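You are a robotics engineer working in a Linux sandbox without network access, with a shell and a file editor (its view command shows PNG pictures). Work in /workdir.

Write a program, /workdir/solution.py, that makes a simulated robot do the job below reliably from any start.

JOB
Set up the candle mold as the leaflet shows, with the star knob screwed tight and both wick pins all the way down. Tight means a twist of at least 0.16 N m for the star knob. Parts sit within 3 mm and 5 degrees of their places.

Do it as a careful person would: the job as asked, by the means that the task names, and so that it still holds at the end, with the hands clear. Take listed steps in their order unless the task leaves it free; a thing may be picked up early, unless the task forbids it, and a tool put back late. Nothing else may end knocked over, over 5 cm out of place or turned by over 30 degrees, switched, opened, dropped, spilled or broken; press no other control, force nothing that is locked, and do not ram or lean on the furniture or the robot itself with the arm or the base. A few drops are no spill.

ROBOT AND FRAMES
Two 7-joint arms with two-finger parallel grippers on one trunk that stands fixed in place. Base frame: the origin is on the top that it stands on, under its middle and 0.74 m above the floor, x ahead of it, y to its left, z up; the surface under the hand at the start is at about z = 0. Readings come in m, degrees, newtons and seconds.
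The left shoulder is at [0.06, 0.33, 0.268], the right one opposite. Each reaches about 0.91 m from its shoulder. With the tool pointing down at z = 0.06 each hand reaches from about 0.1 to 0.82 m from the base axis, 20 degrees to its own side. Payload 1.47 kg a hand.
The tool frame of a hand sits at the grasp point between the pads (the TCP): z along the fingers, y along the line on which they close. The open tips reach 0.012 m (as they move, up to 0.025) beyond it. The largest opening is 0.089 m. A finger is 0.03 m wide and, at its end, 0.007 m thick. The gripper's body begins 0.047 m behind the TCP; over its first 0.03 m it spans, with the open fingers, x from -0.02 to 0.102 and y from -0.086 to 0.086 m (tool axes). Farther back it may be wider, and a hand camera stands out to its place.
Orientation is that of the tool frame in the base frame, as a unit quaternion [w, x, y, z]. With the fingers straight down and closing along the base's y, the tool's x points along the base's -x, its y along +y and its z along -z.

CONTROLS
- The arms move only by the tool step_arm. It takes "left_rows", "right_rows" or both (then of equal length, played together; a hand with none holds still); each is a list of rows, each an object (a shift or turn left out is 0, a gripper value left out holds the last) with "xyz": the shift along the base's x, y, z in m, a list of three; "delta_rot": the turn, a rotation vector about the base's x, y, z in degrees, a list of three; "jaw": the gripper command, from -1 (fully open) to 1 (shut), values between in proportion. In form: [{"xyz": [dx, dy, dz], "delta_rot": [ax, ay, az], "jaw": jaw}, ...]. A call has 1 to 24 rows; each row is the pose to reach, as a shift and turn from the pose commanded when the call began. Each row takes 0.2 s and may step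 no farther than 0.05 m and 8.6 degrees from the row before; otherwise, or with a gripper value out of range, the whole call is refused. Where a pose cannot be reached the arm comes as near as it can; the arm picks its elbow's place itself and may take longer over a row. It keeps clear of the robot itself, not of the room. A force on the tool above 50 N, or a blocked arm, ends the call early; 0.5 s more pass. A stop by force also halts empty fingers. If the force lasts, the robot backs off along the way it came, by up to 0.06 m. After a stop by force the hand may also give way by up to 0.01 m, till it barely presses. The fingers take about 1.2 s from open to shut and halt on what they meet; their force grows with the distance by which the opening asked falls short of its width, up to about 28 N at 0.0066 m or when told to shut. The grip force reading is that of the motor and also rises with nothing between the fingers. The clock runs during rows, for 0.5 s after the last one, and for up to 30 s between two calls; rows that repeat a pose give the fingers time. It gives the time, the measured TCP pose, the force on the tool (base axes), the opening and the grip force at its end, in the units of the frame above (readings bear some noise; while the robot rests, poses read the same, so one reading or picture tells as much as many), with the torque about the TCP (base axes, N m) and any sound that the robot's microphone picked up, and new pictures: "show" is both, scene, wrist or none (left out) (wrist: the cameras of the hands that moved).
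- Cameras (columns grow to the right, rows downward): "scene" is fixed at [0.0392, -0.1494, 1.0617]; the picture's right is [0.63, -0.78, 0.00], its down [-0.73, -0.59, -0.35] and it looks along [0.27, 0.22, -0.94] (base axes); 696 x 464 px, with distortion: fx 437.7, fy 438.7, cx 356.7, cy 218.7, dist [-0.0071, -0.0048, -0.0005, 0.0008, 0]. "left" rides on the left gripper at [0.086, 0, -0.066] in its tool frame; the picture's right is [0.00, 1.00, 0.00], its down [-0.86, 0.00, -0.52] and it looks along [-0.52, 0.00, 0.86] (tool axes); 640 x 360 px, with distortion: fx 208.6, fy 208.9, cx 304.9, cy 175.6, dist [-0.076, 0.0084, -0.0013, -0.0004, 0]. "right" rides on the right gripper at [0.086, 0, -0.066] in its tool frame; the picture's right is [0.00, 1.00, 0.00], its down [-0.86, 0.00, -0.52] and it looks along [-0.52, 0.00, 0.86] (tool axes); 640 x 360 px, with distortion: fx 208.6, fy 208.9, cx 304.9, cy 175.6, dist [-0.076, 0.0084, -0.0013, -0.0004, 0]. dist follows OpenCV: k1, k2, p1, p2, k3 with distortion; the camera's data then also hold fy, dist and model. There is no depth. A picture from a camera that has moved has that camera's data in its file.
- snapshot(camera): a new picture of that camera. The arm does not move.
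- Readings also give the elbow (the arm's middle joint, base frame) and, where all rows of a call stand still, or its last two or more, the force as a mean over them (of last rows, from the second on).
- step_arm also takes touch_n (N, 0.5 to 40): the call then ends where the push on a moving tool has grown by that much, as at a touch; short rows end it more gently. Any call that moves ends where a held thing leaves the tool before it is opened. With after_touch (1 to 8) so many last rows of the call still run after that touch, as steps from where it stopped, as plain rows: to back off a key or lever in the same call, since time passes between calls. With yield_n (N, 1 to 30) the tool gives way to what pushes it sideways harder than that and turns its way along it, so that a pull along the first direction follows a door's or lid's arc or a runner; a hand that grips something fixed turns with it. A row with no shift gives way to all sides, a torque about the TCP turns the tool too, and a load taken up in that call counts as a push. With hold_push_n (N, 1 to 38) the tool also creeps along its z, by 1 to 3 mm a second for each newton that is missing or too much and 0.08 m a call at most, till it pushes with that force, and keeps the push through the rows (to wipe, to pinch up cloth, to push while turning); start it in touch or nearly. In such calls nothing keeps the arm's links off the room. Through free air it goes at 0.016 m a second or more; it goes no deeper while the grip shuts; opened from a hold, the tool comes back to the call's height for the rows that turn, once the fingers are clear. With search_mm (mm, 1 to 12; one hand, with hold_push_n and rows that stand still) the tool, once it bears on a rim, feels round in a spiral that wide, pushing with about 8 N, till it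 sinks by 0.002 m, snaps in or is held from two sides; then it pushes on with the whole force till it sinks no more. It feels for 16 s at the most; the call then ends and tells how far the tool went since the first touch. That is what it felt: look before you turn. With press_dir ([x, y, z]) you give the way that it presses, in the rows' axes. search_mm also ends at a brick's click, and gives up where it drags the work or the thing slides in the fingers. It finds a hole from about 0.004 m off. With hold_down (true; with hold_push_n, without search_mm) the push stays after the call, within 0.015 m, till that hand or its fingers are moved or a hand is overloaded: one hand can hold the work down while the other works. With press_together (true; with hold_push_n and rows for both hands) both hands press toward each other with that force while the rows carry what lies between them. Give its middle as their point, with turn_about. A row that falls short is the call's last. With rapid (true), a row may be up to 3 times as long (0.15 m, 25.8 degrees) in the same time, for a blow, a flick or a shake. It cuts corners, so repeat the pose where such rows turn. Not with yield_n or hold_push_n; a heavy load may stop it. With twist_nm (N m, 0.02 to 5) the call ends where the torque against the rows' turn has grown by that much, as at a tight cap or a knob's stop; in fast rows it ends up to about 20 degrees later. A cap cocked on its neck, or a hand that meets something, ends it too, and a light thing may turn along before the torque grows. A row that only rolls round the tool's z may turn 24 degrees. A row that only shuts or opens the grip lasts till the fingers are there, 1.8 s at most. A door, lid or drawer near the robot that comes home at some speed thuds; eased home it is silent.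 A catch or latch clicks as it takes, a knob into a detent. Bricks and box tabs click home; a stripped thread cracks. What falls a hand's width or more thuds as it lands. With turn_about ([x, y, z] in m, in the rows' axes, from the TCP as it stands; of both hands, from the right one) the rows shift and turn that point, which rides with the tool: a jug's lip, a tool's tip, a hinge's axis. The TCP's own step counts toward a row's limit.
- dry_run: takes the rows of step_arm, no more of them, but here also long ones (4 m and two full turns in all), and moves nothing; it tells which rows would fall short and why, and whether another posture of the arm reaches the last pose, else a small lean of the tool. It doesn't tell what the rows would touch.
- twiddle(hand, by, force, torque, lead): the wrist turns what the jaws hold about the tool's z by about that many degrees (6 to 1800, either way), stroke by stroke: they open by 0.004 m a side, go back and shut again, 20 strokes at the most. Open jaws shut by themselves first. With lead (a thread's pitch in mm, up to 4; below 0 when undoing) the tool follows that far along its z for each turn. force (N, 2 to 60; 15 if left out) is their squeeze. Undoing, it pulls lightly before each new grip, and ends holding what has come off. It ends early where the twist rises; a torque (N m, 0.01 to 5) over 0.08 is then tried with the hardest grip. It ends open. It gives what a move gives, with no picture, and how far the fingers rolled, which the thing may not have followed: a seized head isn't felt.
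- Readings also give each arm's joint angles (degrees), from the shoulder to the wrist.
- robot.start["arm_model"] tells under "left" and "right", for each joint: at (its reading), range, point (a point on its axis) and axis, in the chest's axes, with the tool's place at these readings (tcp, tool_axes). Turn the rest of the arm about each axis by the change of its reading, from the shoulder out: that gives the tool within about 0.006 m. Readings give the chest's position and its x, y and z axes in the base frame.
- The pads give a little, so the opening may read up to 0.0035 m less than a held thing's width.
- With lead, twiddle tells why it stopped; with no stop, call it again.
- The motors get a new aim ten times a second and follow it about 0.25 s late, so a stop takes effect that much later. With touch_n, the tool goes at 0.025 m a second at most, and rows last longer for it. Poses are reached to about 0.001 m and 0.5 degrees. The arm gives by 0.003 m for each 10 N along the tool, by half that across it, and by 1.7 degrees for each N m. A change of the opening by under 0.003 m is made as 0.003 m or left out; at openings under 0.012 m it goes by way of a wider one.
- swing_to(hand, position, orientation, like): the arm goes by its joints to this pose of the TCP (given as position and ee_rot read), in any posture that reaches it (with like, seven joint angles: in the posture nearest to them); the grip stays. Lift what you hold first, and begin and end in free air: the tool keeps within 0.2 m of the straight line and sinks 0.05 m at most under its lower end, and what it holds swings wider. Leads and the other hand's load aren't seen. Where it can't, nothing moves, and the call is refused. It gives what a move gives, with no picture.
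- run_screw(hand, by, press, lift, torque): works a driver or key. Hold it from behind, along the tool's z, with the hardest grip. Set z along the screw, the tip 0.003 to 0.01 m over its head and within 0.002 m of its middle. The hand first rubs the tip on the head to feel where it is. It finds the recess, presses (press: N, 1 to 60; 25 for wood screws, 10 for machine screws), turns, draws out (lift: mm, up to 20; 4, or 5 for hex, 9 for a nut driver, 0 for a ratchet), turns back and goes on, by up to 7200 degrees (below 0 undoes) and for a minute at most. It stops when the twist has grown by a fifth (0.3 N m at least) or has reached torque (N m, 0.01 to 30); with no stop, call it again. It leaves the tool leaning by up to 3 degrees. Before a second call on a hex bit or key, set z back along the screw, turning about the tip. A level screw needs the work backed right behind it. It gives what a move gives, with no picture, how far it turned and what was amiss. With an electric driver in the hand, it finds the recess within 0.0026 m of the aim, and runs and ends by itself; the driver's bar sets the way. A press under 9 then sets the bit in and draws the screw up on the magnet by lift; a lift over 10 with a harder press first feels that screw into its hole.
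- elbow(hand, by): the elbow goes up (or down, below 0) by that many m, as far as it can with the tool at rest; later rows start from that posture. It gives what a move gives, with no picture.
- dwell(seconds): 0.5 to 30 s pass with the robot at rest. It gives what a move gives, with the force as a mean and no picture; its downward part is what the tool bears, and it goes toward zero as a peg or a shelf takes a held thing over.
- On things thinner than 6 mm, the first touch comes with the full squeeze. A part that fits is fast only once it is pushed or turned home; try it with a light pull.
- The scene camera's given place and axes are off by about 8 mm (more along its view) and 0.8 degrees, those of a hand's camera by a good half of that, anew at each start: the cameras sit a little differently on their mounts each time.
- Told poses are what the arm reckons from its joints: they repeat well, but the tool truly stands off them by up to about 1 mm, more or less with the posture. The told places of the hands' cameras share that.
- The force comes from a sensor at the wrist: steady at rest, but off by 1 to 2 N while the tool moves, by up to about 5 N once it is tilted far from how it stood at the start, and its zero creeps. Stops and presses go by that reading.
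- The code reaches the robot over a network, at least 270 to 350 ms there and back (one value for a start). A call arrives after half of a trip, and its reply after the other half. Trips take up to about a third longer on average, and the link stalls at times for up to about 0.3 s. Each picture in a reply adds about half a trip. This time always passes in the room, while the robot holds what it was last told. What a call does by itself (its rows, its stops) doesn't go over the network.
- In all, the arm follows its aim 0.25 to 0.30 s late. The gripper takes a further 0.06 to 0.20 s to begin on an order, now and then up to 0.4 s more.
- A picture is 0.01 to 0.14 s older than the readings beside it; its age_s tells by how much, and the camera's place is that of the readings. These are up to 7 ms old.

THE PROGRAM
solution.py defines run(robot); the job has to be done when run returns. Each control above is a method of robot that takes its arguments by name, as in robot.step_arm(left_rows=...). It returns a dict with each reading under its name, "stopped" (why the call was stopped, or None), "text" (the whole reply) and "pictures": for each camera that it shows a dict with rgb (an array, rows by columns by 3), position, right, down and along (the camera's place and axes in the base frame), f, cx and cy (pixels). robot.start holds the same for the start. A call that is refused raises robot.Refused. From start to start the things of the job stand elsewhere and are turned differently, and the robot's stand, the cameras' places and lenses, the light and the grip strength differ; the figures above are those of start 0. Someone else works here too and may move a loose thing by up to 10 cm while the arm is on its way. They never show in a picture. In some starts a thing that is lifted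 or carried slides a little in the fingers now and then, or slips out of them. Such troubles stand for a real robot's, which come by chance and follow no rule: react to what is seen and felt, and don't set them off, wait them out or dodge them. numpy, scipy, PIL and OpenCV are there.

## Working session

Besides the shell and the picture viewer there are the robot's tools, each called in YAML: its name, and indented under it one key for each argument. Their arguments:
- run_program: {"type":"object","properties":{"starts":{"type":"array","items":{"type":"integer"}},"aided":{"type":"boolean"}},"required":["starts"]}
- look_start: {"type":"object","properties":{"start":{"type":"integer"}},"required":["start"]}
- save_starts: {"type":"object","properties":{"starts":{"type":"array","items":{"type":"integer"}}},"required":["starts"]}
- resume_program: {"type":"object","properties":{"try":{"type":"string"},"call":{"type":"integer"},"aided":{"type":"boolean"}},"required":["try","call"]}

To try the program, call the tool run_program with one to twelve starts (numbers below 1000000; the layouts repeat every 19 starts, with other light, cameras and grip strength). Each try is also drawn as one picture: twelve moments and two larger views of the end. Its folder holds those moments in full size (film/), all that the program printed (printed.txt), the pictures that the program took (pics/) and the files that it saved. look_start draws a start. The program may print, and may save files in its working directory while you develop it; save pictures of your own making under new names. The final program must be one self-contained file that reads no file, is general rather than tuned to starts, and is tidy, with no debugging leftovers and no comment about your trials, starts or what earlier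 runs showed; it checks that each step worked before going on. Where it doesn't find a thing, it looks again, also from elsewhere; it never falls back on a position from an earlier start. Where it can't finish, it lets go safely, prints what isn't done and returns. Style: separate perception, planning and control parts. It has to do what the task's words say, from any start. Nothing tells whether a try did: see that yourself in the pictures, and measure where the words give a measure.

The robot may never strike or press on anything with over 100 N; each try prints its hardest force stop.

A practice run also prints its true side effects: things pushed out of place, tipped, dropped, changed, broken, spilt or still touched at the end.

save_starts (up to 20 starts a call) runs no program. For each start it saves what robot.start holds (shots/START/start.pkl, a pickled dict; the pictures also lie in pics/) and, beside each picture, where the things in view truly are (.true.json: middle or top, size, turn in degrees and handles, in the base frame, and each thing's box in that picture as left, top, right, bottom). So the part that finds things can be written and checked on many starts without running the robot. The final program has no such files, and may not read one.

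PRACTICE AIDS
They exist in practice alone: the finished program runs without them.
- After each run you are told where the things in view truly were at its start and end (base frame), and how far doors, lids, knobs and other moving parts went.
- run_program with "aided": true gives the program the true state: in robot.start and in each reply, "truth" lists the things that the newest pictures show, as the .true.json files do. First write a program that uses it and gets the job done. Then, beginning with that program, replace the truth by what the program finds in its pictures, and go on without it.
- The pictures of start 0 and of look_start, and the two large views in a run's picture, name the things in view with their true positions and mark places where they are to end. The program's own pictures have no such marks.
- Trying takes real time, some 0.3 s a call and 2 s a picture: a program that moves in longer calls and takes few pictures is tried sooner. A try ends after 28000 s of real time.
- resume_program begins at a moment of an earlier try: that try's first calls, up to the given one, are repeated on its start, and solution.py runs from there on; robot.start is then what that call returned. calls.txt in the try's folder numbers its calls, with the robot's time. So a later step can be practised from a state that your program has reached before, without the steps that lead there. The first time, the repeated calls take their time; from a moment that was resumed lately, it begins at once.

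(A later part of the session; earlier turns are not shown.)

```bash
cd /workdir/dev/src; cat 00_head.py 10_parts.py 15_hand.py
```

```text
"""Sets up the two-cavity candle mold: seals, tubes, yoke, star knob, wick pins.

The file has five parts: geometry and the parts' shapes, perception, planning, control, and the job.
Poses are 4 x 4 matrices in the base frame; lengths are in m and angles in degrees.
"""
import heapq
import itertools
from dataclasses import dataclass, field

import cv2
import numpy as np
from scipy.linalg import block_diag
from scipy.spatial.distance import cdist
from scipy.spatial.transform import Rotation

SIDES = ("left", "right")
UP = np.array([0.0, 0.0, 1.0])


class Trouble(Exception):
    """A step did not work as planned; the job looks again and tries anew."""


# ======================================================================================================
# Geometry
# ======================================================================================================

def frame(rotation=None, origin=(0.0, 0.0, 0.0)):
    pose = np.eye(4)
    if rotation is not None:
        pose[:3, :3] = rotation
    pose[:3, 3] = origin
    return pose


def shift(x=0.0, y=0.0, z=0.0):
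    return frame(None, (x, y, z))


def spin(axis, degrees):
    """Turn about axis "x", "y" or "z"; an array of angles gives an array of poses."""
    angle = np.radians(np.asarray(degrees, float))
    i, j = {"x": (1, 2), "y": (2, 0), "z": (0, 1)}[axis]
    pose = np.zeros(angle.shape + (4, 4)) + np.eye(4)
    pose[..., i, i] = pose[..., j, j] = np.cos(angle)
    pose[..., j, i] = np.sin(angle)
    pose[..., i, j] = -pose[..., j, i]
    return pose


def invert(pose):
    return frame(pose[:3, :3].T, -pose[:3, :3].T @ pose[:3, 3])


def carry(pose, points):
    """Points given in a frame (or in each of many frames), in that frame's parent."""
    return np.asarray(points) @ np.swapaxes(pose[..., :3, :3], -1, -2) + (
        pose[:3, 3] if pose.ndim == 2 else pose[..., None, :3, 3])


def unit(vectors):
    return vectors / (np.linalg.norm(vectors, axis=-1, keepdims=True) + 1e-12)


def moved(pose, by):
    return frame(pose[:3, :3], pose[:3, 3] + by)


def nudged(pose, by, pivot):
    """The pose shifted by by[:3] and turned about the pivot by the rotation vector by[3:] (radians)."""
    return frame(Rotation.from_rotvec(by[3:]).as_matrix(), pivot + by[:3]) @ moved(pose, -pivot)


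def difference(start, end):
    """The shift and the rotation vector, both in the parent's axes, that lead from start to end."""
    turn = Rotation.from_matrix(end[:3, :3] @ start[:3, :3].T).as_rotvec(degrees=True)
    return end[:3, 3] - start[:3, 3], turn


def between(start, end, step, turn_step):
    """Poses on the straight way from start to end, without start."""
    way, turn = difference(start, end)
    count = int(np.ceil(max(np.linalg.norm(way) / step, np.linalg.norm(turn) / turn_step, 1e-6)))
    return [frame(Rotation.from_rotvec(turn * t, degrees=True).as_matrix() @ start[:3, :3], start[:3, 3] + way * t)
            for t in np.arange(1, count + 1) / count]


def angle_between(a, b):
    return float(np.degrees(np.arctan2(np.linalg.norm(np.cross(a, b)), np.dot(a, b))))


def heading(pose):
    return float(np.degrees(np.arctan2(pose[1, 0], pose[0, 0])))


def ramp(values, low, high):
    return np.clip((values - low) / (high - low), 0, 1)


def ring(radius, count, z=0.0):
    angle = np.arange(count) * 2 * np.pi / count
    return np.stack([radius * np.cos(angle), radius * np.sin(angle), np.full(count, z)], 1)


def lattice(xs, ys, zs):
    return np.array(list(itertools.product(xs, ys, zs)), float)


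@dataclass
class Solid:
    """A box, or a drum about its own z, for collision checks."""
    pose: np.ndarray
    half: np.ndarray
    round: bool = False

    def at(self, pose):
        return Solid(pose @ self.pose, self.half, self.round)

    def distance(self, points):
        local = (points - self.pose[:3, 3]) @ self.pose[:3, :3]
        if self.round:
            out = np.stack([np.hypot(local[..., 0], local[..., 1]), np.abs(local[..., 2])], -1) - self.half[1:]
        else:
            out = np.abs(local) - self.half
        return np.linalg.norm(np.maximum(out, 0), axis=-1) + np.minimum(out.max(-1), 0)

    def blocks(self, eye, points):
        """Which points are hidden from the eye by this solid."""
        start = (eye - self.pose[:3, 3]) @ self.pose[:3, :3]
        ray = (points - eye) @ self.pose[:3, :3] + 1e-12
        spans = np.stack([(-self.half - start) / ray, (self.half - start) / ray])
        enter, leave = spans.min(0).max(1), spans.max(0).min(1)
        if self.round:
            square = (ray[:, :2] ** 2).sum(1)
            nearest = -(ray[:, :2] @ start[:2]) / square
            half = np.sqrt(np.maximum(nearest ** 2 - (start[:2] @ start[:2] - self.half[0] ** 2) / square, 0))
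            enter, leave = np.maximum(enter, nearest - half), np.minimum(leave, nearest + half)
        return np.maximum(enter, 0) < np.minimum(leave, 1 - 0.001 / np.linalg.norm(ray, axis=1))

    def surface(self):
        """Points spread over the solid's outline."""
        xs, ys, zs = (np.linspace(-h, h, int(2 * h / 0.015) + 2) for h in self.half)
        local = np.vstack([ring(self.half[0], 8, z) for z in zs]) if self.round else lattice(xs, ys, zs)
        return carry(self.pose, local)


def box(length, width, bottom, top, x=0.0, y=0.0):
    return Solid(shift(x, y, (bottom + top) / 2), np.array([length, width, top - bottom]) / 2)


def drum(radius, bottom, top):
    return Solid(shift(z=(bottom + top) / 2), np.array([radius, radius, (top - bottom) / 2]), True)



# ======================================================================================================
# The kit. Each part has its origin under its middle and its z upward as it sits in the finished mold.
# ======================================================================================================

PLATE = (0.170, 0.076, 0.012)
CAVITY_X, RECESS_RADIUS, RECESS_FLOOR = 0.045, 0.026, 0.010
POST_RADIUS, POST_TOP = 0.004, 0.124
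FLANGE_RADIUS, FLANGE_TOP, PLUG_RADIUS, SEAL_TOP = 0.025, 0.010, 0.0215, 0.018
TUBE_RADIUS, BORE_RADIUS, TUBE_LENGTH = 0.0244, 0.0219, 0.0848
YOKE, BOSS_HEIGHT = (0.146, 0.020, 0.018), 0.006
HUB_RADIUS, HUB_TOP, STAR_RADIUS, STAR_FLATS, KNOB_TOP = 0.008, 0.011, 0.018, 0.032, 0.023
SHAFT_RADIUS, HEAD_RADIUS, HEAD_BOTTOM, PIN_TOP = 0.002, 0.007, 0.096, 0.118
BOARD = (0.170, 0.190, 0.009)
HOLDER_RADIUS, HOLDER_TOP, PIN_IN_HOLDER = 0.016, 0.049, 0.011
LEAFLET_WIDTH, LEAFLET_LENGTH, LEAFLET_LEAN, LEAFLET_DEPTH = 0.420, 0.297, 27.0, 0.193

TUBE_SEAT = RECESS_FLOOR + FLANGE_TOP
YOKE_TOP = TUBE_SEAT + TUBE_LENGTH + YOKE[2] - BOSS_HEIGHT
SEAT_HEIGHT = {"seal": RECESS_FLOOR, "tube": TUBE_SEAT, "yoke": YOKE_TOP - YOKE[2], "knob": YOKE_TOP,
               "pin": YOKE_TOP - HEAD_BOTTOM}
ENTRY_DEPTH = {"seal": PLATE[2] - RECESS_FLOOR, "tube": SEAL_TOP - FLANGE_TOP, "knob": POST_TOP - YOKE_TOP,
               "yoke": POST_TOP - YOKE_TOP + YOKE[2] - BOSS_HEIGHT, "pin": HEAD_BOTTOM}

SOLIDS = {
    "base": [box(PLATE[0], PLATE[1], 0, PLATE[2]), drum(POST_RADIUS, 0, POST_TOP)],
    "seal": [drum(FLANGE_RADIUS, 0, FLANGE_TOP), drum(PLUG_RADIUS, FLANGE_TOP, SEAL_TOP)],
    "tube": [drum(TUBE_RADIUS, 0, TUBE_LENGTH)],
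    "yoke": [box(YOKE[0], YOKE[1], 0, YOKE[2])],
    "knob": [drum(HUB_RADIUS, 0, HUB_TOP), drum(STAR_RADIUS, HUB_TOP, KNOB_TOP)],
    "pin": [drum(SHAFT_RADIUS, 0, HEAD_BOTTOM), drum(HEAD_RADIUS, HEAD_BOTTOM, PIN_TOP)],
    "board": [box(BOARD[0], BOARD[1], 0, BOARD[2])],
    "holder": [drum(HOLDER_RADIUS, 0, HOLDER_TOP)],
    "leaflet": [box(LEAFLET_WIDTH, 0.02, 0, LEAFLET_LENGTH + 0.006, y=0.008).at(spin("x", -LEAFLET_LEAN)),
                box(LEAFLET_WIDTH, 0.10, 0, 0.16, y=0.135), box(LEAFLET_WIDTH, LEAFLET_DEPTH, 0, 0.01, y=0.097)],
}


def lathe(*profile, x=0.0, y=0.0):
    """Points on a round body with these (radius, height) corners."""
    return np.vstack([ring(radius, 36, z) for radius, z in profile]) + (x, y, 0)


def slab(length, width, corner, *heights, x=0.0):
    """Points round a rectangle with rounded corners, at each height."""
    arcs = carry(spin("z", 7.5), ring(corner, 24))
    outline = arcs + np.sign(arcs) * (length / 2 - corner, width / 2 - corner, 0)
    return np.vstack([outline + (x, 0, z) for z in heights])


def lobe(turn):
    """Points round one lobe of the star knob."""
    angle = np.arange(-18, 19, 4.0)
    radius = STAR_RADIUS - 0.0023 * (1 - np.cos(np.radians(6 * angle)))
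    outline = np.vstack([radius[:, None] * spin("z", turn + angle)[:, :3, 0], np.zeros(3)])
    return np.vstack([outline + HUB_TOP * UP, outline + KNOB_TOP * UP])


# Convex lumps, with their paints, whose joint outline is what a camera sees of a part.
LUMPS = {
    "base": [("metal", lathe((POST_RADIUS, PLATE[2]), (POST_RADIUS, POST_TOP - 0.002), (0.0028, POST_TOP)))],
    "seal": [("red", lathe((0.024, 0), (FLANGE_RADIUS, 0.001), (FLANGE_RADIUS, FLANGE_TOP))),
             ("red", lathe((PLUG_RADIUS, FLANGE_TOP), (PLUG_RADIUS, 0.014), (0.0198, SEAL_TOP)))],
    "tube": [("metal", lathe((TUBE_RADIUS, 0), (TUBE_RADIUS, TUBE_LENGTH)))],
    "yoke": [("yellow", slab(YOKE[0], YOKE[1], 0.005, BOSS_HEIGHT, YOKE[2]))]
    + [("yellow", np.vstack([slab(0.038, 0.015, 0.003, 0, x=x), slab(0.042, 0.018, 0.003, 0.003, BOSS_HEIGHT, x=x)]))
       for x in (-CAVITY_X, CAVITY_X)],
    "knob": [("slate", lathe((HUB_RADIUS, 0), (HUB_RADIUS, HUB_TOP))),
             ("slate", lathe((0.0137, HUB_TOP), (0.0137, KNOB_TOP)))] + [("slate", lobe(60 * k)) for k in range(6)],
    "pin": [("metal", lathe((0.001, 0), (SHAFT_RADIUS, 0.002), (SHAFT_RADIUS, HEAD_BOTTOM))),
            ("blue", lathe((0.006, HEAD_BOTTOM), (HEAD_RADIUS, 0.097), (HEAD_RADIUS, 0.116), (0.0053, PIN_TOP)))],
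    "board": [("bare", slab(BOARD[0], BOARD[1], 0.010, 0, BOARD[2]))],
    "leaflet": [("pale", carry(spin("x", 90 - LEAFLET_LEAN) @ shift(y=LEAFLET_LENGTH / 2),
                               slab(LEAFLET_WIDTH, LEAFLET_LENGTH, 0.001, 0)))],
}

# Rims of flat faces that are brighter than what lies beyond: (points, face up 1 or down -1, outer 1 or hole -1).
RIMS = {
    "base": [(slab(PLATE[0], PLATE[1], 0.010, PLATE[2]), 1, 1)]
    + [(lathe((RECESS_RADIUS, PLATE[2]), x=x), 1, -1) for x in (-CAVITY_X, CAVITY_X)],
    "seal": [(lathe((0.005, SEAL_TOP)), 1, -1)],
    "tube": [(lathe((radius, z)), face, side) for radius, side in ((TUBE_RADIUS, 1), (BORE_RADIUS, -1))
             for z, face in ((0, -1), (TUBE_LENGTH, 1))],
    "yoke": [(lathe((radius, YOKE[2]), x=x), 1, -1)
             for x, radius in ((-CAVITY_X, 0.0023), (0, 0.0043), (CAVITY_X, 0.0023))],
}


def seat_of(kind, end):
    """A part's pose on the base, at its end -1 or 1, or (0) on the post."""
    return shift(end * CAVITY_X, 0, SEAT_HEIGHT[kind])


def spread(shifts, turns):
    """The covariance of a pose from its deviations along (m) and about (degrees) three axes."""
    return np.diag(np.r_[np.broadcast_to(shifts, 3), np.radians(np.broadcast_to(turns, 3))] ** 2)


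@dataclass(eq=False)
class Thing:
    """A thing with its pose, the doubt about that pose, and the parts fitted to it (posed in its own frame)."""
    kind: str
    pose: np.ndarray
    doubt: np.ndarray = field(default_factory=lambda: spread(0.01, 10))
    fitted: list = field(default_factory=list)

    def members(self):
        return [(self.kind, self.pose)] + [(part.kind, self.pose @ part.pose) for part in self.fitted]

    def solids(self):
        return [solid.at(pose) for kind, pose in self.members() for solid in SOLIDS[kind]]

    def points(self):
        return carry(self.pose, np.vstack([points for _, points in LUMPS[self.kind]]))

    @property
    def middle(self):
        points = self.points()
        return (points.min(0) + points.max(0)) / 2

    @property
    def tilt(self):
        return angle_between(self.pose[:3, 2], UP)


FULL_OPENING = 0.0889
MAST = [drum(0.055, 0, 0.09), box(0.19, 0.06, 0, 0.125, x=-0.03),
        drum(0.04, 0, 0.95).at(shift(0.016, 0, 0) @ spin("y", -13.7))]


def tip_reach(opening):
    """How far the fingertips stand beyond the TCP."""
    return float(np.sqrt(0.055 ** 2 - (opening / 2 - 0.009) ** 2) - 0.030)


def hand_solids(opening):
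    """The parts of a hand that stand in its camera's view, in the tool frame."""
    pad, tip = opening / 2, tip_reach(opening)
    fingers = [box(0.032, width, tip - back, tip - front, y=side * (pad + width / 2)) for side in (-1, 1)
               for width, front, back in ((0.008, -0.001, 0.02), (0.015, 0.008, 0.05), (0.04, 0.03, 0.1))]
    return fingers + [box(0.054, 0.12, -0.12, -0.044)]
```

```bash
cd /workdir/dev/src; cat 20_perception.py 25_scene.py
```

```text
# ======================================================================================================
# Perception
# ======================================================================================================

MAT_COLOUR = np.array([0.62, 1.0, 0.955], np.float32)
PROBE_STEP = 0.5


def paint_match(paint, colours):
    """How well colours, scaled so that the mat has MAT_COLOUR, match a paint: from 0 to 1."""
    red, green, blue = np.moveaxis(colours, -1, 0)
    top = np.maximum(np.maximum(red, green), blue) + 0.08
    cool, warm = (green - red) / top, (green - blue) / top
    if paint == "red":
        return ramp(cool, -0.25, -0.45) * ramp(warm, 0.25, 0.15)
    if paint == "yellow":
        return ramp(warm, 0.2, 0.35) * ramp(cool, -0.45, -0.3)
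    if paint == "blue":
        return ramp(warm, -0.1, -0.22) * ramp(cool, 0.1, 0.2)
    if paint == "pale":
        return ramp(top, 1.1, 1.4) * ramp(cool, 0.22, 0.12) * ramp(warm - cool, 0.2, 0.1)
    if paint == "slate":
        bluish = ramp(warm - cool, 0.03, -0.05) * ramp(top, 1.6, 1.3) * ramp(warm, -0.3, -0.2)
        return ramp(cool, 0.26, 0.18) * np.maximum(bluish, ramp(top, 0.55, 0.4) * ramp(warm - cool, 0.2, 0.1))
    if paint == "dark":
        return ramp(top, 0.9, 0.6) * ramp(cool, 0.26, 0.18)
    mat = ramp(cool, 0.12, 0.26) * ramp(warm, -0.2, -0.1)
    return mat if paint == "mat" else 1 - mat


@dataclass(eq=False)
class Mount:
    """A hand camera's given place in the tool frame, and the correction of its pose with the doubt about that."""
    place: np.ndarray
    pose: np.ndarray = field(default_factory=frame)
    doubt: np.ndarray = field(default_factory=lambda: spread(0.005, 0.6))


class View:
    """One picture of a hand's camera."""

    def __init__(self, picture, mount, tool, opening):
        self.mount = mount
        self.given = frame(np.array([picture[axis] for axis in ("right", "down", "along")]).T, carry(tool, mount.place))
        self.focal = np.array([picture["f"], picture.get("fy", picture["f"])])
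        self.centre = np.array([picture["cx"], picture["cy"]])
        self.lens = picture.get("dist", [0.0] * 5)
        self.hand = [solid.at(tool) for solid in hand_solids(opening)]
        self.rgb = np.ascontiguousarray(picture["rgb"])
        sparse = self.rgb[::4, ::4].reshape(-1, 3).astype(np.float32)
        green = sparse[:, 1]
        mat = (green - sparse[:, 0] > 0.2 * (green + 10)) & (np.abs(green - sparse[:, 2]) < 0.25 * green)
        self.gain = MAT_COLOUR / np.median(sparse[mat], 0) if mat.mean() > 0.02 else np.float32(1 / 110)

    @property
    def camera(self):
        return self.given @ self.mount.pose

    def pixels(self, points):
        local = carry(invert(self.camera), points)
        x, y = np.clip(local[..., :2] / np.maximum(local[..., 2:], 1e-4), -4, 4).T
        k1, k2, p1, p2, k3 = self.lens
        square = x * x + y * y
        scale = 1 + square * (k1 + square * (k2 + square * k3))
        return np.stack([x * scale + 2 * p1 * x * y + p2 * (square + 2 * x * x),
                         y * scale + 2 * p2 * x * y + p1 * (square + 2 * y * y)]).T * self.focal + self.centre

    def sees(self, points, solids):
        """Which points lie in the picture and are hidden neither by the hand nor by the solids."""
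        pixels, eye = self.pixels(points), self.camera[:3, 3]
        seen = ((pixels > 3) & (pixels < np.array(self.rgb.shape[1::-1]) - 4)).all(1)
        if seen.any():
            sight = unit(points[seen].mean(0) - eye)
            width = np.arccos(np.clip((unit(points[seen] - eye) @ sight).min(), -1, 1))
            for solid in self.hand + solids:
                away, size = solid.pose[:3, 3] - eye, np.linalg.norm(solid.half)
                distance = np.linalg.norm(away)
                if size > distance or np.arccos(away @ sight / distance) < width + np.arcsin(size / distance):
                    seen[seen] = ~solid.blocks(eye, points[seen])
        return seen

    def colours(self, pixels):
        """The scaled colours at a two-dimensional array of pixels."""
        return cv2.remap(self.rgb, pixels.astype(np.float32), None, cv2.INTER_LINEAR,
                         borderMode=cv2.BORDER_REPLICATE) * self.gain


def walk_round(corners, flat, spacing):
    """Evenly spaced places on a closed line: as points in space, their directions and points in the picture."""
    lengths = np.linalg.norm(np.roll(flat, -1, 0) - flat, axis=1) + 1e-9
    ends = np.cumsum(lengths)
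    count = int(np.clip(ends[-1] / spacing, 8, 240))
    places = (np.arange(count) + 0.5) * ends[-1] / count
    side = np.searchsorted(ends, places)
    share = ((ends[side] - places) / lengths[side])[:, None]
    ahead = (side + 1) % len(corners)
    return (share * corners[side] + (1 - share) * corners[ahead], unit(corners[ahead] - corners[side]),
            share * flat[side] + (1 - share) * flat[ahead])


def contour(view, kind, pose):
    """The edges that a part shows: points, their directions, points on their inner side, and their paints."""
    to_camera, pixel = invert(view.camera), 1 / view.focal[0]
    hulls, edges = [], []

    def flatten(points):
        local = carry(to_camera, points)
        return local[:, :2] / np.maximum(local[:, 2:], 0.005)

    for paint, lump in LUMPS[kind]:
        points = carry(pose, lump)
        flat = flatten(points)
        hull = cv2.convexHull(np.float32(flat * 1000), returnPoints=False)[:, 0]
        hulls.append((paint, points[hull], flat[hull]))
    for paint, corners, flat in hulls:
        points, directions, places = walk_round(corners, flat, 2.5 * pixel)
        outer = np.ones(len(points), bool)
        for _, _, other in hulls:
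            if other is not flat:
                outward = unit(np.roll(other, -1, 0) - other)[:, ::-1] * (1, -1)
                outer &= (places @ outward.T - (other * outward).sum(1)).max(1) > 0.5 * pixel
        edges.append((points[outer], directions[outer], 0 * points[outer] + corners.mean(0), [paint] * outer.sum()))
    for rim, face, side in RIMS.get(kind, []):
        corners = carry(pose, rim)
        if face * pose[:3, 2] @ unit(view.camera[:3, 3] - corners.mean(0)) > 0.2:
            points, directions, _ = walk_round(corners, flatten(corners), 2.5 * pixel)
            inner = points + 0.001 * side * np.cross(pose[:3, 2], directions)
            edges.append((points, directions, inner, ["rim"] * len(points)))
    return [np.concatenate(column) for column in zip(*edges)]


def find_edges(view, kind, pose, solids, reach):
    """Looks for a part's edges within reach (pixels) of where its pose puts them.

    Returns the edge points, how each moves across its edge in the picture (pixels per m), how far off it
    was found, and how sure that is.
    """
    points, directions, inner, paints = contour(view, kind, pose)
    seen = view.sees(points, solids)
    if seen.sum() < 4:
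        return np.zeros((0, 3)), np.zeros((0, 3)), np.zeros(0), np.zeros(0)
    points, directions, inner, paints = points[seen], directions[seen], inner[seen], paints[seen]
    pixels = view.pixels(points)
    slopes = np.stack([view.pixels(points + 1e-5 * axis) - pixels for axis in np.eye(3)], -1) / 1e-5
    along = unit(np.einsum("nij,nj->ni", slopes, directions))
    normals = along[:, ::-1] * (1, -1)
    normals *= np.sign(np.einsum("ni,nij,nj->n", normals, slopes, points - inner))[:, None]
    steps = np.arange(-reach - 2, reach + 2.01, PROBE_STEP)
    probes = pixels[:, None] + steps[:, None] * normals[:, None]
    profile = sum(view.colours(probes + beside * along[:, None]) for beside in (-0.7, 0, 0.7)) / 3
    change = profile[:, 5:-3] - profile[:, 3:-5]
    inside, outside, steps = profile[:, :-8], profile[:, 8:], steps[4:-4]
    strength = np.linalg.norm(change, axis=2)
    sure = 0.6 * ramp(strength, 0.04, 0.2)
    for paint in set(paints) - {"metal"}:
        rows = paints == paint
        if paint == "rim":
            strength[rows] = np.maximum(-change[rows].sum(2) / np.sqrt(3), 0)
            sure[rows] = ramp(strength[rows], 0.04, 0.3)
        else:
            sure[rows] = paint_match(paint, inside[rows]) * (1 - paint_match(paint, outside[rows]))
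    peaks = (strength[:, 1:-1] >= strength[:, :-2]) & (strength[:, 1:-1] >= strength[:, 2:])
    merit = peaks * (np.sqrt(strength) * sure * np.exp(-0.7 * (steps / reach) ** 2))[:, 1:-1]
    rows, best = np.arange(len(points)), merit.argmax(1) + 1
    before, peak, after = (strength[rows, best + i] for i in (-1, 0, 1))
    offsets = steps[best] + PROBE_STEP * np.clip(0.5 * (after - before) / (2 * peak - before - after + 1e-6), -1, 1)
    return points, np.einsum("ni,nij->nj", normals, slopes), offsets, sure[rows, best] * (merit.max(1) > 0)


def fit(things, views, others, reaches, mounts=()):
    """Moves the things (and corrects the given camera mounts) till their edges match the views.

    Each pose starts from its doubt and ends with a smaller one. Returns for each thing the share of its edges
    that were confirmed, and how many edges it should show.
    """
    unknowns = list(things) + list(mounts)
    slot = {item: np.arange(6) + 6 * i for i, item in enumerate(unknowns)}
    prior = block_diag(*[np.linalg.inv(item.doubt) for item in unknowns])
    total = np.zeros(len(prior))
    for reach in reaches:
        blocks = []
        pivots = {item: item.middle if item in things else np.zeros(3) for item in unknowns}
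        members = [(thing, kind, pose, [solid.at(pose) for solid in SOLIDS[kind]])
                   for thing in list(things) + [other for other in others if other not in things]
                   for kind, pose in thing.members()]
        for view, (thing, kind, pose, own) in itertools.product(views, members):
            if thing in things:
                solids = [solid for member in members if member[3] is not own for solid in member[3]]
                points, slopes, offsets, sure = find_edges(view, kind, pose, solids, reach)
                jacobian, columns = np.hstack([slopes, np.cross(points - pivots[thing], slopes)]), slot[thing]
                if view.mount in mounts:
                    axes, eye = view.given[:3, :3], view.given[:3, 3]
                    jacobian = np.hstack([jacobian, -slopes @ axes, -np.cross(points - eye, slopes) @ axes])
                    columns = np.r_[columns, slot[view.mount]]
                blocks.append((thing, columns, jacobian, offsets, sure))
        step = np.zeros(len(prior))
        for scale in np.array([0.6, 0.4, 0.25, 0.25]) * reach:
            normal, pull = prior.copy(), -prior @ total
            for _, columns, jacobian, offsets, sure in blocks:
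                weights = sure / (1 + ((offsets - jacobian @ step[columns]) / max(scale, 0.6)) ** 2) ** 2
                # Blur makes all edges of a part seem a little too far out or in; that share is left aside.
                weighted = jacobian.T * weights
                weighted -= np.outer(weighted.sum(1), weights) / (weights.sum() + 12)
                normal[np.ix_(columns, columns)] += weighted @ jacobian
                pull[columns] += weighted @ offsets
            step = np.linalg.solve(normal, pull)
        total += step
        for item in unknowns:
            item.pose = nudged(item.pose, step[slot[item]], pivots[item])
    doubt, confirmed, shown = np.linalg.inv(normal), dict.fromkeys(things, 0.0), dict.fromkeys(things, 0)
    for item in unknowns:
        item.doubt = doubt[np.ix_(slot[item], slot[item])]
    for thing, columns, jacobian, offsets, sure in blocks:
        confirmed[thing] += sure @ np.exp(-(offsets - jacobian @ step[columns]) ** 2 / 2)
        shown[thing] += len(sure)
    return [(confirmed[thing] / max(shown[thing], 1), shown[thing]) for thing in things]


MAP_STEP = 0.004
MAP_POINTS = lattice(np.arange(0.07, 1.05, MAP_STEP), np.arange(-0.64, 0.64, MAP_STEP), (0,)).reshape(-1, 320, 3)
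KIT = {"leaflet": 1, "base": 1, "board": 2, "tube": 2, "seal": 2, "yoke": 1, "pin": 2, "knob": 1}


@dataclass
class Sign:
    """How a thing shows from above: a patch of paint at some height, in a band of another (or any other) paint.

    The patch lies at the anchor in the thing's frame; the thing rests in one of the attitudes.
    """
    height: float
    paint: str
    around: str
    size: tuple
    gap: float
    anchor: tuple
    attitudes: list


def attitudes(turns, tilts=(0,), rolls=(0,)):
    return [spin("z", turn) @ spin("y", tilt) @ spin("z", roll)
            for turn, tilt, roll in itertools.product(turns, tilts, rolls)]


COMPASS = range(0, 360, 30)
SIGNS = {
    "leaflet": [Sign(0.0, "pale", "mat", (LEAFLET_WIDTH, 0.02), 0.002, (0, 0.01, 0), attitudes((0, 180)))],
    "base": [Sign(PLATE[2], "pale", "mat", PLATE[:2], 0.003, (0, 0, 0), attitudes((0,)))],
    "board": [Sign(BOARD[2], "bare", "mat", BOARD[:2], 0.003, (0, 0, 0), attitudes((0, 90)))],
    "tube": [Sign(0.09, "dark", "", (0.038,), 0.003, (0, 0, TUBE_LENGTH), attitudes((0,))),
             Sign(0.04, "bare", "mat", (TUBE_LENGTH, 0.04), 0.006, (0, 0, TUBE_LENGTH / 2), attitudes((0,), (90,))),
             Sign(0.045, "pale", "", (TUBE_LENGTH, 0.024), 0.008, (0, 0, TUBE_LENGTH / 2), attitudes((0,), (90,)))],
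    "seal": [Sign(0.02, "red", "", (0.044,), 0.008, (0, 0, FLANGE_TOP),
                  attitudes((0,), (0, 180)) + attitudes(COMPASS[::3], (18,)))],
    "yoke": [Sign(0.02, "yellow", "", YOKE[:2], 0.006, (0, 0, BOSS_HEIGHT),
                  [spin("x", roll) for roll in (0, 90, 180, 270)])],
    "pin": [Sign(0.12, "blue", "", (0.014,), 0.006, (0, 0, 0.11), attitudes((0,))),
            Sign(0.012, "blue", "", (0.016,), 0.006, (0, 0, 0.107), attitudes(range(0, 360, 10), (87,)))],
    "knob": [Sign(0.02, "slate", "", (0.028,), 0.008, (0, 0, 0.014),
                  attitudes((0, 20, 40), (0, 180)) + attitudes(COMPASS, (50, 90), (30,)))],
}


def sightings(views, sign, solids):
    """Places where the views show a sign, best first: (poses at table height, how well they match)."""
    points = MAP_POINTS + sign.height * UP
    known, inside, around = np.zeros((3,) + points.shape[:2], np.float32)
    for view in views:
        weight = view.sees(points.reshape(-1, 3), solids).reshape(known.shape) / (
            (points - view.camera[:3, 3]) ** 2).sum(2)
        colours = view.colours(view.pixels(points))
        match = paint_match(sign.paint, colours)
        known += weight
        inside += weight * match
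        around += weight * (paint_match(sign.around, colours) if sign.around else 1 - match)
    inside, around, known = inside / (known + 1e-6), around / (known + 1e-6), np.float32(known > 0)
    round_patch = len(sign.size) == 1
    patch = drum(sign.size[0] / 2, -1, 1) if round_patch else box(*sign.size, -1, 1)
    span = int((np.linalg.norm(patch.half[:2]) + 0.03) / MAP_STEP)
    cells = MAP_STEP * lattice(range(-span, span + 1), range(-span, span + 1), (0,)).reshape(2 * span + 1, -1, 3)
    turns = [0] if round_patch else np.arange(0, 180, 3 if sign.size[0] > 0.2 else 6)
    scores = np.ones((len(turns),) + known.shape, np.float32)
    for score, turn in zip(scores, turns):
        distance = patch.at(spin("z", turn)).distance(cells)
        for values, mask in ((inside, distance < 0), (around, (distance > sign.gap) & (distance < sign.gap + 0.012))):
            kernel = np.float32(mask / mask.sum())
            score *= cv2.filter2D(values, -1, kernel, borderType=cv2.BORDER_CONSTANT) / np.maximum(
                cv2.filter2D(known, -1, kernel, borderType=cv2.BORDER_CONSTANT), 0.7)
    best = scores.max(0)
    while best.max() > 0.12:
        cell = np.unravel_index(best.argmax(), best.shape)
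        yield shift(*MAP_POINTS[cell]) @ spin("z", turns[scores[:, cell[0], cell[1]].argmax()]), float(best[cell])
        best[np.linalg.norm(MAP_POINTS - MAP_POINTS[cell], axis=2) < 0.02 + min(sign.size) / 3] = 0


class Scene:
    """What is known of the table: the things on it, and how the hands' cameras sit."""

    def __init__(self, columns):
        self.things = []
        self.robot = MAST + columns

    def of_kind(self, kind):
        return [thing for thing in self.things if thing.kind == kind]

    def solids(self):
        return self.robot + [solid for thing in self.things for solid in thing.solids()]

    def floor_under(self, points):
        """The height of the mat, or of a board, under each point."""
        floor = np.zeros(len(points))
        for board in self.of_kind("board"):
            floor[board.solids()[0].distance(points * (1, 1, 0) + 0.004 * UP) < 0] = BOARD[2]
        return floor

    def resting(self, kind, pose):
        """A guess at a thing: the pose lowered or raised till it rests, with the doubt of a first sighting."""
        if kind in ("leaflet", "base", "board"):
            return Thing(kind, pose, spread((0.015, 0.015, 0.0003), (0.1, 0.1, 6)))
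        if kind == "pin" and pose[2, 2] > 0.9:
            return Thing(kind, moved(pose, (PIN_IN_HOLDER - pose[2, 3]) * UP), spread((0.01, 0.01, 0.001), 1))
        points = Thing(kind, pose).points()
        pose = moved(pose, (self.floor_under(points) - points[:, 2]).max() * UP)
        return Thing(kind, pose, spread((0.01, 0.01, 0.002), 7))

    def best_guess(self, guesses, views, most_views):
        """Fits each guess to the nearest views that show it; returns the best one and its confirmed share."""
        points, solids = guesses[0].points()[::7], self.solids()
        worth = [(view.sees(points + 0.002 * UP, solids).mean() ** 2
                  / np.linalg.norm(view.camera[:3, 3] - points.mean(0)), view) for view in views]
        views = [view for value, view in sorted(worth, key=lambda pair: -pair[0])[:most_views] if value > 0]
        reach = 16 if guesses[0].kind == "leaflet" else 8
        for reaches, keep in (((reach, 5), 4), ((4, 3, 2), 1)):
            scores = []
            for guess in guesses:
                doubt = guess.doubt
                (share, shown), = fit([guess], views, self.things, reaches)
                scores.append(share * ramp(shown, 0, 20))
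                guess.doubt = guess.doubt if keep == 1 else doubt
            guesses = [guesses[i] for i in np.argsort(scores)[::-1][:keep]]
        return guesses[0], max(scores)

    def discover(self, views, wanted, most_views=3):
        """Looks all over the table for the wanted number of things of each kind, and adds those it finds."""
        for kind in KIT:
            found = []
            for sign in SIGNS[kind] if wanted.get(kind) else ():
                for place, match in itertools.islice(sightings(views, sign, self.solids()), wanted[kind] + 2):
                    guesses = [self.resting(kind, moved(place @ turned, -(place @ turned)[:3, :3] @ sign.anchor * (1, 1, 0)))
                               for turned in sign.attitudes]
                    thing, share = self.best_guess(guesses, views, most_views)
                    found.append((share, match, thing))
            self.debug[kind] = [(round(a, 2), round(b, 2), t) for a, b, t in found]
            added = []
            for share, match, thing in sorted(found, key=lambda entry: -entry[0] - 0.3 * entry[1]):
                if (share > 0.3 and len(added) < wanted[kind]
                        and all(np.linalg.norm(thing.middle - other.middle) > 0.03 for other in self.of_kind(kind))):
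                    added.append(thing)
                    self.things.append(thing)
                    if kind == "pin" and thing.tilt < 10:
                        self.things.append(Thing("holder", shift(*thing.pose[:2, 3])))
    debug = {}
```

```bash
cd /workdir/dev/src; cat 30_planning.py 35_grasps.py 40_control.py
```

```text
# ======================================================================================================
# Planning
# ======================================================================================================

UPPER_ARM = np.array([0.0525, 0.0, 0.293])
FOREARM = np.array([-0.0775, 0.0, 0.3425])
WRIST_TO_TCP = np.array([-0.076, 0.0, 0.247])
TOOL_FLIP = np.diag([-1.0, -1.0, 1.0])
LEAST_ELBOW_BEND = 38.0
FAR = 0.03


def rot(axis, radians):
    return spin(axis, np.degrees(radians))[..., :3, :3]


def hand_balls(opening):
    """Balls (centres in the tool frame, radii with their safety margins) that cover the hand."""
    pad, tip = opening / 2, tip_reach(opening)
    swing = np.arcsin((pad - 0.009) / 0.055) + np.radians(27)
    pivot = np.array([0, 0.035, -0.091])
    knuckle = pivot + 0.049 * np.array([0, np.sin(swing), np.cos(swing)])
    across = np.linspace(-0.0145, 0.0145, 7)
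    finger = [(lattice(across, (pad + 0.0005, pad + 0.0065), (tip - 0.0005, tip - 0.006)), 0.002),
              (lattice(across, (pad + 0.0005, pad + 0.0125), tip - np.array([0.013, 0.021, 0.029])), 0.003),
              (lattice((-0.009, 0, 0.009), (pad + 0.009,), tip - np.array([0.038, 0.048])), 0.012),
              (np.linspace([0, pad + 0.011, tip - 0.046], knuckle, 5), 0.013),
              (np.linspace(knuckle, pivot, 4)[1:3], 0.013)]
    body = [(lattice((-0.008, 0.008), np.linspace(-0.04, 0.04, 7), (-0.059, -0.075)), 0.017),
            (lattice((-0.005, 0.005), np.linspace(-0.03, 0.03, 5), (-0.097,)), 0.027),
            (lattice((0,), (-0.018, 0, 0.018), (-0.122, -0.145)), 0.041),
            (lattice((-0.045, -0.034), (-0.008, 0.008), (-0.092, -0.106, -0.12)), 0.017),
            (np.linspace([0.035, 0, -0.122], [0.08, 0, -0.092], 6), 0.012),
            (lattice((0.085, 0.101), (-0.007, 0.007), (-0.069, -0.087)), 0.021)]
    groups = finger + [(centres * (1, -1, 1), radius) for centres, radius in finger] + body
    return (np.vstack([centres for centres, _ in groups]),
            np.concatenate([np.full(len(centres), radius) for centres, radius in groups]))


class Arm:
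    """Kinematics of one arm; joint angles are in degrees, as the robot reads them."""

    LINK_RADII = np.repeat([0.075, 0.070, 0.058], [5, 7, 4])

    def __init__(self, side, start):
        model = start["arm_model"][side]
        self.side = side
        self.shoulder = np.array(model["point"][0]) + start["chest position"]
        self.signs = np.where(np.arange(7) % 2, 1.0, np.sign(model["axis"][0][2]))
        self.low, self.high = np.array(model["range"]).T + [[6.0], [-6.0]]
        self.low[3] = LEAST_ELBOW_BEND

    def _chain(self, joints):
        angles = np.radians(np.asarray(joints) * self.signs)
        turns = list(itertools.accumulate((rot("zy"[i % 2], angles[..., i]) for i in range(7)), np.matmul))
        elbow = self.shoulder + turns[2] @ UPPER_ARM
        wrist = elbow + turns[3] @ FOREARM
        return turns, elbow, wrist, wrist + turns[5] @ WRIST_TO_TCP

    def tool(self, joints):
        turns, _, _, tcp = self._chain(joints)
        pose = np.zeros(tcp.shape[:-1] + (4, 4)) + np.eye(4)
        pose[..., :3, :3], pose[..., :3, 3] = turns[6] @ TOOL_FLIP, tcp
        return pose

    def link_balls(self, joints):
        """Centres of balls (with LINK_RADII) along the upper arm, the forearm and the wrist."""
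        turns, elbow, wrist, tcp = self._chain(joints)
        forearm = elbow + turns[3] @ (FOREARM * (1, 0, 0.3))
        neck = wrist + turns[5] @ (WRIST_TO_TCP * (1, 0, 0))
        flange = tcp - 0.17 * turns[6][..., 2]
        spans = [(self.shoulder + 0 * elbow, elbow, np.linspace(0, 1, 5)), (elbow, forearm, [0.5]),
                 (forearm, wrist, np.linspace(0, 1, 6)), (wrist, neck, [0.5]), (neck, flange, [0, 0.5, 1])]
        return np.stack([a + (b - a) * t for a, b, ts in spans for t in ts], -2)

    def within_limits(self, joints):
        return ((joints > self.low) & (joints < self.high)).all(-1)

    def postures(self, pose):
        """All joint angles, in steps of the last joint, that give this tool pose."""
        last = np.radians(np.arange(-168.0, 169.0, 1.5))
        hand = pose[:3, :3] @ TOOL_FLIP @ rot("z", -last)
        to_wrist = pose[:3, 3] - hand @ WRIST_TO_TCP - self.shoulder
        upper, fore = np.linalg.norm(UPPER_ARM), np.linalg.norm(FOREARM)
        cosine = ((to_wrist ** 2).sum(1) - upper ** 2 - fore ** 2) / (2 * upper * fore)
        bend = (np.arccos(np.clip(cosine, -1, 1)) + np.arctan2(UPPER_ARM[0], UPPER_ARM[2])
                - np.arctan2(FOREARM[0], FOREARM[2]))
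        span = UPPER_ARM + rot("y", bend) @ FOREARM
        lean = np.arctan2(span[:, 0], span[:, 2])
        line, hinge = unit(to_wrist), hand[:, :, 1]
        along = (hinge * line).sum(1)
        across = hinge - along[:, None] * line
        swivel = -along / (np.tan(bend - lean) * np.linalg.norm(across, axis=1) + 1e-12)
        valid = (np.abs(cosine) < 1) & (np.abs(swivel) < 1)
        swivel, across, found = np.clip(swivel, -1, 1)[:, None], unit(across), []
        for turn, flip in itertools.product((1, -1), repeat=2):
            out = swivel * across + turn * np.sqrt(1 - swivel ** 2) * np.cross(line, across)
            arm = np.stack([out, np.cross(line, out), line], -1) @ rot("y", -lean)
            rest = np.swapaxes(arm @ rot("y", bend), 1, 2) @ hand
            angles = [np.arctan2(flip * arm[:, 1, 2], flip * arm[:, 0, 2]),
                      flip * np.arccos(np.clip(arm[:, 2, 2], -1, 1)),
                      np.arctan2(flip * arm[:, 2, 1], -flip * arm[:, 2, 0]), bend,
                      np.arctan2(-rest[:, 0, 1], rest[:, 1, 1]), np.arctan2(-rest[:, 2, 0], rest[:, 2, 2]), last]
            joints = np.degrees(np.stack(angles, 1)) * self.signs
            found.append(joints[valid & self.within_limits(joints)])
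        return np.vstack(found)

    def strain(self, joints):
        """How awkward postures are: 0 for an upright elbow and joints far from their ends."""
        room = np.minimum(joints - self.low, self.high - joints)
        return ((joints[..., 2] / 70) ** 2 + (joints[..., 4] / 110) ** 2 + (joints[..., 0] / 200) ** 2
                + 2.0 * (joints[..., 5] < -5) + (np.maximum(0, 1 - room / 25) ** 2).sum(-1))

    def follow(self, joints, poses):
        """The joint path of least motion along straight lines through poses, or None if there is none."""
        joints = np.array(joints, float)
        path, last = [joints], self.tool(joints)
        for corner in poses:
            for goal in between(last, corner, 0.012, 5.0):
                for _ in range(2):
                    turns, elbow, wrist, tcp = self._chain(joints)
                    axes = np.array([turns[i][:, 2 - i % 2] for i in range(7)]) * self.signs[:, None]
                    pivots = np.array([self.shoulder] * 3 + [elbow, wrist, wrist, tcp])
                    jacobian = np.vstack([np.cross(axes, tcp - pivots).T, axes.T])
                    way, turn = difference(frame(turns[6] @ TOOL_FLIP, tcp), goal)
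                    step = np.linalg.lstsq(jacobian, np.r_[way, np.radians(turn)], rcond=None)[0]
                    joints = joints + np.degrees(step)
                if np.abs(joints - path[-1]).max() > 14 or not self.within_limits(joints):
                    return None
                path.append(joints)
            last = corner


class Space:
    """What one arm has to keep clear of: the table, the things on it and the rest of the robot."""

    def __init__(self, arm, things, other_arm, other_joints):
        self.arm = arm
        self.solids = [solid for thing in things for solid in thing.solids()] + MAST
        self.solids.append(drum(0.09, 0, 0.33).at(shift(*other_arm.shoulder[:2])))
        self.column = drum(0.09, 0, 0.33).at(shift(*arm.shoulder[:2]))
        hand, radii = hand_balls(FULL_OPENING)
        self.other = np.vstack([other_arm.link_balls(other_joints), carry(other_arm.tool(other_joints), hand[::3])])
        self.other_radii = np.r_[Arm.LINK_RADII, radii[::3]] + 0.06

    def gaps(self, centres, radii, solids):
        """For each set of balls, its least gap (up to FAR) to the table, the other arm and each solid."""
        flat, sizes = centres.reshape(-1, 3), np.tile(radii, len(centres))
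        low, high = flat.min(0) - radii.max() - FAR, flat.max(0) + radii.max() + FAR
        gaps = np.full((len(solids) + 2, len(flat)), FAR)
        gaps[0] = np.minimum(flat[:, 2] - sizes, FAR)
        near = ((self.other + self.other_radii[:, None] > low) & (self.other - self.other_radii[:, None] < high)).all(1)
        if near.any():
            gaps[1] = np.minimum((cdist(flat, self.other[near]) - self.other_radii[near]).min(1) - sizes, FAR)
        for row, solid in zip(gaps[2:], solids):
            middle, extent = solid.pose[:3, 3], np.abs(solid.pose[:3, :3]) @ solid.half
            if (middle + extent > low).all() and (middle - extent < high).all():
                close = np.flatnonzero(np.abs(flat[:, 2] - middle[2]) - sizes < extent[2] + FAR)
                row[close] = np.minimum(solid.distance(flat[close]) - sizes[close], FAR)
        return gaps.reshape(len(gaps), len(centres), -1).min(2).T

    def hand_gaps(self, poses, opening):
        centres, radii = hand_balls(opening)
        return self.gaps(carry(np.asarray(poses), centres), radii, self.solids + [self.column])

    def load_gaps(self, poses, load):
        """Gaps of a held part, whose pose is given in the tool frame."""
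        points = np.vstack([solid.surface() for solid in load.solids()])
        return self.gaps(carry(np.asarray(poses), points), np.full(len(points), 0.003), self.solids + [self.column])

    def link_gaps(self, path):
        balls, radii = self.arm.link_balls(path), Arm.LINK_RADII
        hand, sizes = hand_balls(FULL_OPENING)
        hand = carry(self.arm.tool(path), hand[::5])
        own = np.linalg.norm(hand[:, :, None] - balls[:, None, :4], axis=-1) - sizes[::5, None] - radii[:4]
        return np.min([self.gaps(balls[:, 1:], radii[1:], self.solids).min(1), own.min((1, 2)),
                       (self.column.distance(balls[:, 9:]) - radii[9:]).min(1) + 0.03], 0)

    def path_gaps(self, path, opening, load=None):
        poses = self.arm.tool(path)
        gaps = np.minimum(self.link_gaps(path), self.hand_gaps(poses, opening).min(1))
        return gaps if load is None else np.minimum(gaps, self.load_gaps(poses, load).min(1))


def swing_is_clear(space, start, end, opening, load):
    """Whether the straight way in joint space is free, with more room in its middle than at its ends."""
    path = np.linspace(start, end, int(np.abs(end - start).max() / 3) + 3)
    tcp = space.arm.tool(path)[:, :3, 3]
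    chord = unit(tcp[-1] - tcp[0])
    along = np.clip((tcp - tcp[0]) @ chord, 0, np.linalg.norm(tcp[-1] - tcp[0]))
    if (np.linalg.norm(tcp - tcp[0] - along[:, None] * chord, axis=1).max() > 0.16
            or tcp[:, 2].min() < min(tcp[0, 2], tcp[-1, 2]) - 0.03):
        return False
    gaps = space.path_gaps(path, opening, load)
    from_ends = [gaps[i] - 0.002 + 0.1 * np.linalg.norm(tcp - tcp[i], axis=1) for i in (0, -1)]
    return bool((gaps >= np.minimum(0.02, np.minimum(*from_ends))).all())


def plan_swings(space, start, goal, opening, load=None, barred=()):
    """Postures to swing through from start to goal, by a lazy shortest-path search; None if there is no way."""
    arm, nodes = space.arm, [np.array(start, float), np.array(goal, float)]
    for seed, rise, inward in itertools.product(nodes[:2], (0.06, 0.14, 0.24), (0.0, 0.1, 0.2)):
        pose = arm.tool(seed)
        home = unit((arm.shoulder - pose[:3, 3]) * (1, 1, 0))
        path = arm.follow(seed, [moved(pose, rise * UP + inward * home)])
        if path is not None:
            nodes.append(path[-1])
    for t, back in itertools.product((0.0, 0.25, 0.5, 0.75, 1.0), (-10.0, -35.0)):
        blend = nodes[0] + t * (nodes[1] - nodes[0])
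        nodes.append(np.array([blend[0] + blend[2], back, 0.0, 85.0 - back, 0.0, 95.0, blend[6]]))
    queue, reached = [(0.0, 0, ())], set()
    while queue:
        cost, node, trail = heapq.heappop(queue)
        if node in reached:
            continue
        if trail and (any(np.allclose(nodes[trail[-1]], a, atol=3) and np.allclose(nodes[node], b, atol=3)
                          for a, b in barred)
                      or not swing_is_clear(space, nodes[trail[-1]], nodes[node], opening, load)):
            continue
        if node == 1:
            return [nodes[i] for i in trail[1:] + (1,)]
        reached.add(node)
        for other in set(range(len(nodes))) - reached:
            if other == 1 or arm.within_limits(nodes[other]):
                ahead = np.abs(nodes[other] - nodes[1]).max() + 50 * (other != 1)
                behind = np.abs(nodes[node] - nodes[1]).max() + 50
                step = np.abs(nodes[other] - nodes[node]).max() + 50
                heapq.heappush(queue, (cost + step + ahead - behind, other, trail + (node,)))
    return None


@dataclass(eq=False)
class Grasp:
    """A tool pose in the part's frame, the opening that holds the part, and the opening to come with."""
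    pose: np.ndarray
    width: float
    pitch: float
    cost: float

    @property
    def wide(self):
        return min(self.width + 0.018, FULL_OPENING)


def grasp_on_axis(width, height, pitch, across=0.0, turn=0.0, along=0.0, cost=0.0):
    """The part's axis crosses the fingertips' edge at this height, "across" off the edge's middle."""
    pose = (spin("z", turn) @ shift(along, 0, height) @ spin("x", 180) @ spin("y", pitch)
            @ shift(-across, 0, -tip_reach(width)))
    return Grasp(pose, width, pitch, cost + (abs(pitch) / 25) ** 1.5 + 0.3 * (pitch < 0))


def grasps_of(kind):
    found = []
    for pitch in (0, 10, -10, 20, -20, 30, -30, 40, -40, 50, -50, 60, -60):
        sine = np.sin(np.radians(abs(pitch)))
        corner = -np.sign(pitch) * min(0.008, 0.0004 * abs(pitch))
        dip = (0.015 - abs(corner)) * sine
        if kind == "seal" and abs(pitch) <= 40:
            found.append(grasp_on_axis(2 * FLANGE_RADIUS, 0.003 + dip, pitch, corner))
        elif kind == "tube":
            found += [grasp_on_axis(2 * TUBE_RADIUS, TUBE_LENGTH - depth, pitch, corner, cost=cost)
                      for depth, cost in ((0.030, 0.0), (0.018, 1.0))]
        elif kind == "yoke" and abs(pitch) <= 30:
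            found.append(grasp_on_axis(YOKE[1], 0.004 + 0.015 * sine, pitch))
        elif kind == "knob":
            found += [grasp_on_axis(width, max(HUB_TOP, 0.003 + 0.015 * sine), pitch, turn=turn, cost=cost)
                      for width, turn, cost in ((STAR_FLATS, 0, 0.0), (2 * STAR_RADIUS, 30, 1.0))]
        elif kind == "pin":
            found.append(grasp_on_axis(2 * HEAD_RADIUS, HEAD_BOTTOM + 0.003 + dip, pitch, corner))
    return found


def twins_of(kind):
    """Motions that leave a part looking the same."""
    turns = spin("z", np.arange(0, 360, {"yoke": 180, "knob": 60}.get(kind, 12)))
    if kind == "tube":
        return np.concatenate([turns, shift(z=TUBE_LENGTH) @ spin("x", 180) @ turns])
    return turns


@dataclass
class Visit:
    """A reach to a tool pose: the posture to begin in, and the corners of the ways in and out."""
    side: str
    joints: np.ndarray
    way_in: list
    way_out: list
    cost: float


CLEAR_HEIGHT = 0.145


def ways_up(arm, pose, first, below):
    """Ways from a tool pose, through a first shift, to where what hangs "below" the TCP is over everything."""
    near = moved(pose, first)
    home = unit((arm.shoulder - pose[:3, 3]) * (1, 1, 0))
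    rise = max(CLEAR_HEIGHT + below - near[2, 3], 0.015)
    for inward in (0.0, 0.04, 0.09, 0.15, -0.05):
        yield [near, moved(near, rise * UP + inward * home)]


def hang_of(load):
    return max(0.03, -min(solid.surface()[:, 2].min() for solid in load.solids()))


def plan_visit(space, pose, opening, load, back_off, lift, joints_now, taking):
    """Plans the empty way (along the fingers) and the loaded way (upward) to and from a tool pose."""
    arm = space.arm
    postures = arm.postures(pose)
    if not len(postures):
        return None
    costs = arm.strain(postures) + np.abs(postures - joints_now).max(1) / 300
    costs[space.link_gaps(postures) < 0] = np.inf
    below = hang_of(Thing(load.kind, frame(pose[:3, :3]) @ load.pose))

    def first_free(joints, ways, held):
        for way in ways:
            path = arm.follow(joints, way)
            if (path is not None and space.path_gaps(path, opening).min() > 0
                    and (not held or space.load_gaps(arm.tool(path[int(lift / 0.012) + 1:]), load).min() > 0)):
                return way, path[-1]
        return None

    for _ in range(4):
        best = int(np.argmin(costs))
        if not np.isfinite(costs[best]):
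            break
        joints, cost = postures[best], costs[best]
        costs[np.abs(postures - joints).max(1) < 25] = np.inf
        empty = first_free(joints, ways_up(arm, pose, -back_off * pose[:3, 2], 0.03), False)
        loaded = empty and first_free(joints, ways_up(arm, pose, lift * UP, below), True)
        if loaded:
            (way_in, begin), (way_out, _) = (empty, loaded) if taking else (loaded, empty)
            return Visit(arm.side, begin, way_in[::-1] + [pose], way_out, float(cost))
    return None


def tool_poses(space, part_poses, grasp):
    """The (cost, tool pose) pairs of a grasp at which the hand is free and maybe in reach, cheapest first."""
    poses = part_poses @ grasp.pose
    wrist = poses[:, :3, 3] - WRIST_TO_TCP[2] * poses[:, :3, 2] - space.arm.shoulder
    poses = poses[(poses[:, 2, 2] < -0.3) & (np.linalg.norm(wrist, axis=1) < 0.72)]
    if not len(poses):
        return []
    gaps = np.minimum(space.hand_gaps(poses, grasp.wide), space.hand_gaps(poses, grasp.width))
    costs = (np.maximum(0, 1 - gaps / 0.015) ** 2).sum(1) + 2 * (1 + poses[:, 2, 2]) + 3 * np.abs(poses[:, 2, 1])
    return [(costs[i], poses[i]) for i in np.argsort(costs) if gaps[i].min() > 0]


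def best_visit(space, kind, part_poses, grasp, joints_now, taking, lift):
    """The best of the first few visits that work with this grasp at any of the part's poses."""
    load, best, tries = Thing(kind, invert(grasp.pose)), None, 0
    for cost, pose in tool_poses(space, part_poses, grasp):
        if best is not None and (cost + 0.3 > best.cost or tries > 5):
            break
        visit = plan_visit(space, pose, grasp.wide, load, 0.04, lift, joints_now, taking)
        tries += visit is not None
        if visit is not None and (best is None or visit.cost + cost < best.cost):
            visit.cost += cost
            best = visit
    return best


# ======================================================================================================
# Control
# ======================================================================================================

class Hands:
    """Moves the arms and keeps their newest readings."""

    def __init__(self, robot):
        self.robot = robot
        self.state = robot.start

    def call(self, control, **arguments):
        try:
            reply = getattr(self.robot, control)(**arguments)
        except self.robot.Refused as refusal:
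            raise Trouble(f"{control} was refused: {refusal}") from None
        if "left_position" in reply:
            self.state = reply
        return reply

    def pose(self, side):
        w, x, y, z = self.state[side + "_ee_rot"]
        return frame(Rotation.from_quat([x, y, z, w]).as_matrix(), self.state[side + "_position"])

    def joints(self, side):
        return np.array(self.state[side + "_joint angles"], float)

    def opening(self, side):
        return self.state[side + "_opening"]

    def force(self, side):
        return np.array(self.state[side + "_contact_force"], float)

    def swing(self, arm, joints):
        pose = arm.tool(joints)
        x, y, z, w = Rotation.from_matrix(pose[:3, :3]).as_quat().tolist()
        reply = self.call("swing_to", hand=arm.side, position=pose[:3, 3].tolist(), orientation=[w, x, y, z],
                          like=joints.tolist())
        if reply["stopped"]:
            raise Trouble(f"the {arm.side} arm was stopped on its way: {reply['stopped']}")

    def rows(self, side, corners, step=0.04, opening=None):
        start = last = self.pose(side)
        rows = []
        for corner in corners:
            for pose in between(last, corner, step, 8.0):
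                way, turn = difference(start, pose)
                rows.append({"xyz": way.tolist(), "delta_rot": turn.tolist()})
                if opening is not None:
                    rows[-1]["jaw"] = jaw_for(opening)
            last = corner
        return rows

    def move(self, side, corners, step=0.04, opening=None, **options):
        """Goes along straight lines through the corners; returns why it was stopped, or None."""
        while True:
            rows = self.rows(side, corners, step, opening)
            if len(rows) <= 24:
                return self.call("step_arm", **{side + "_rows": rows}, **options)["stopped"]
            step *= 1.3

    def grip(self, side, opening):
        self.call("step_arm", **{side + "_rows": [{"jaw": jaw_for(opening)}]})
        return self.opening(side)


def jaw_for(opening):
    return float(np.clip(1 - 2 * opening / FULL_OPENING, -1, 1))
```

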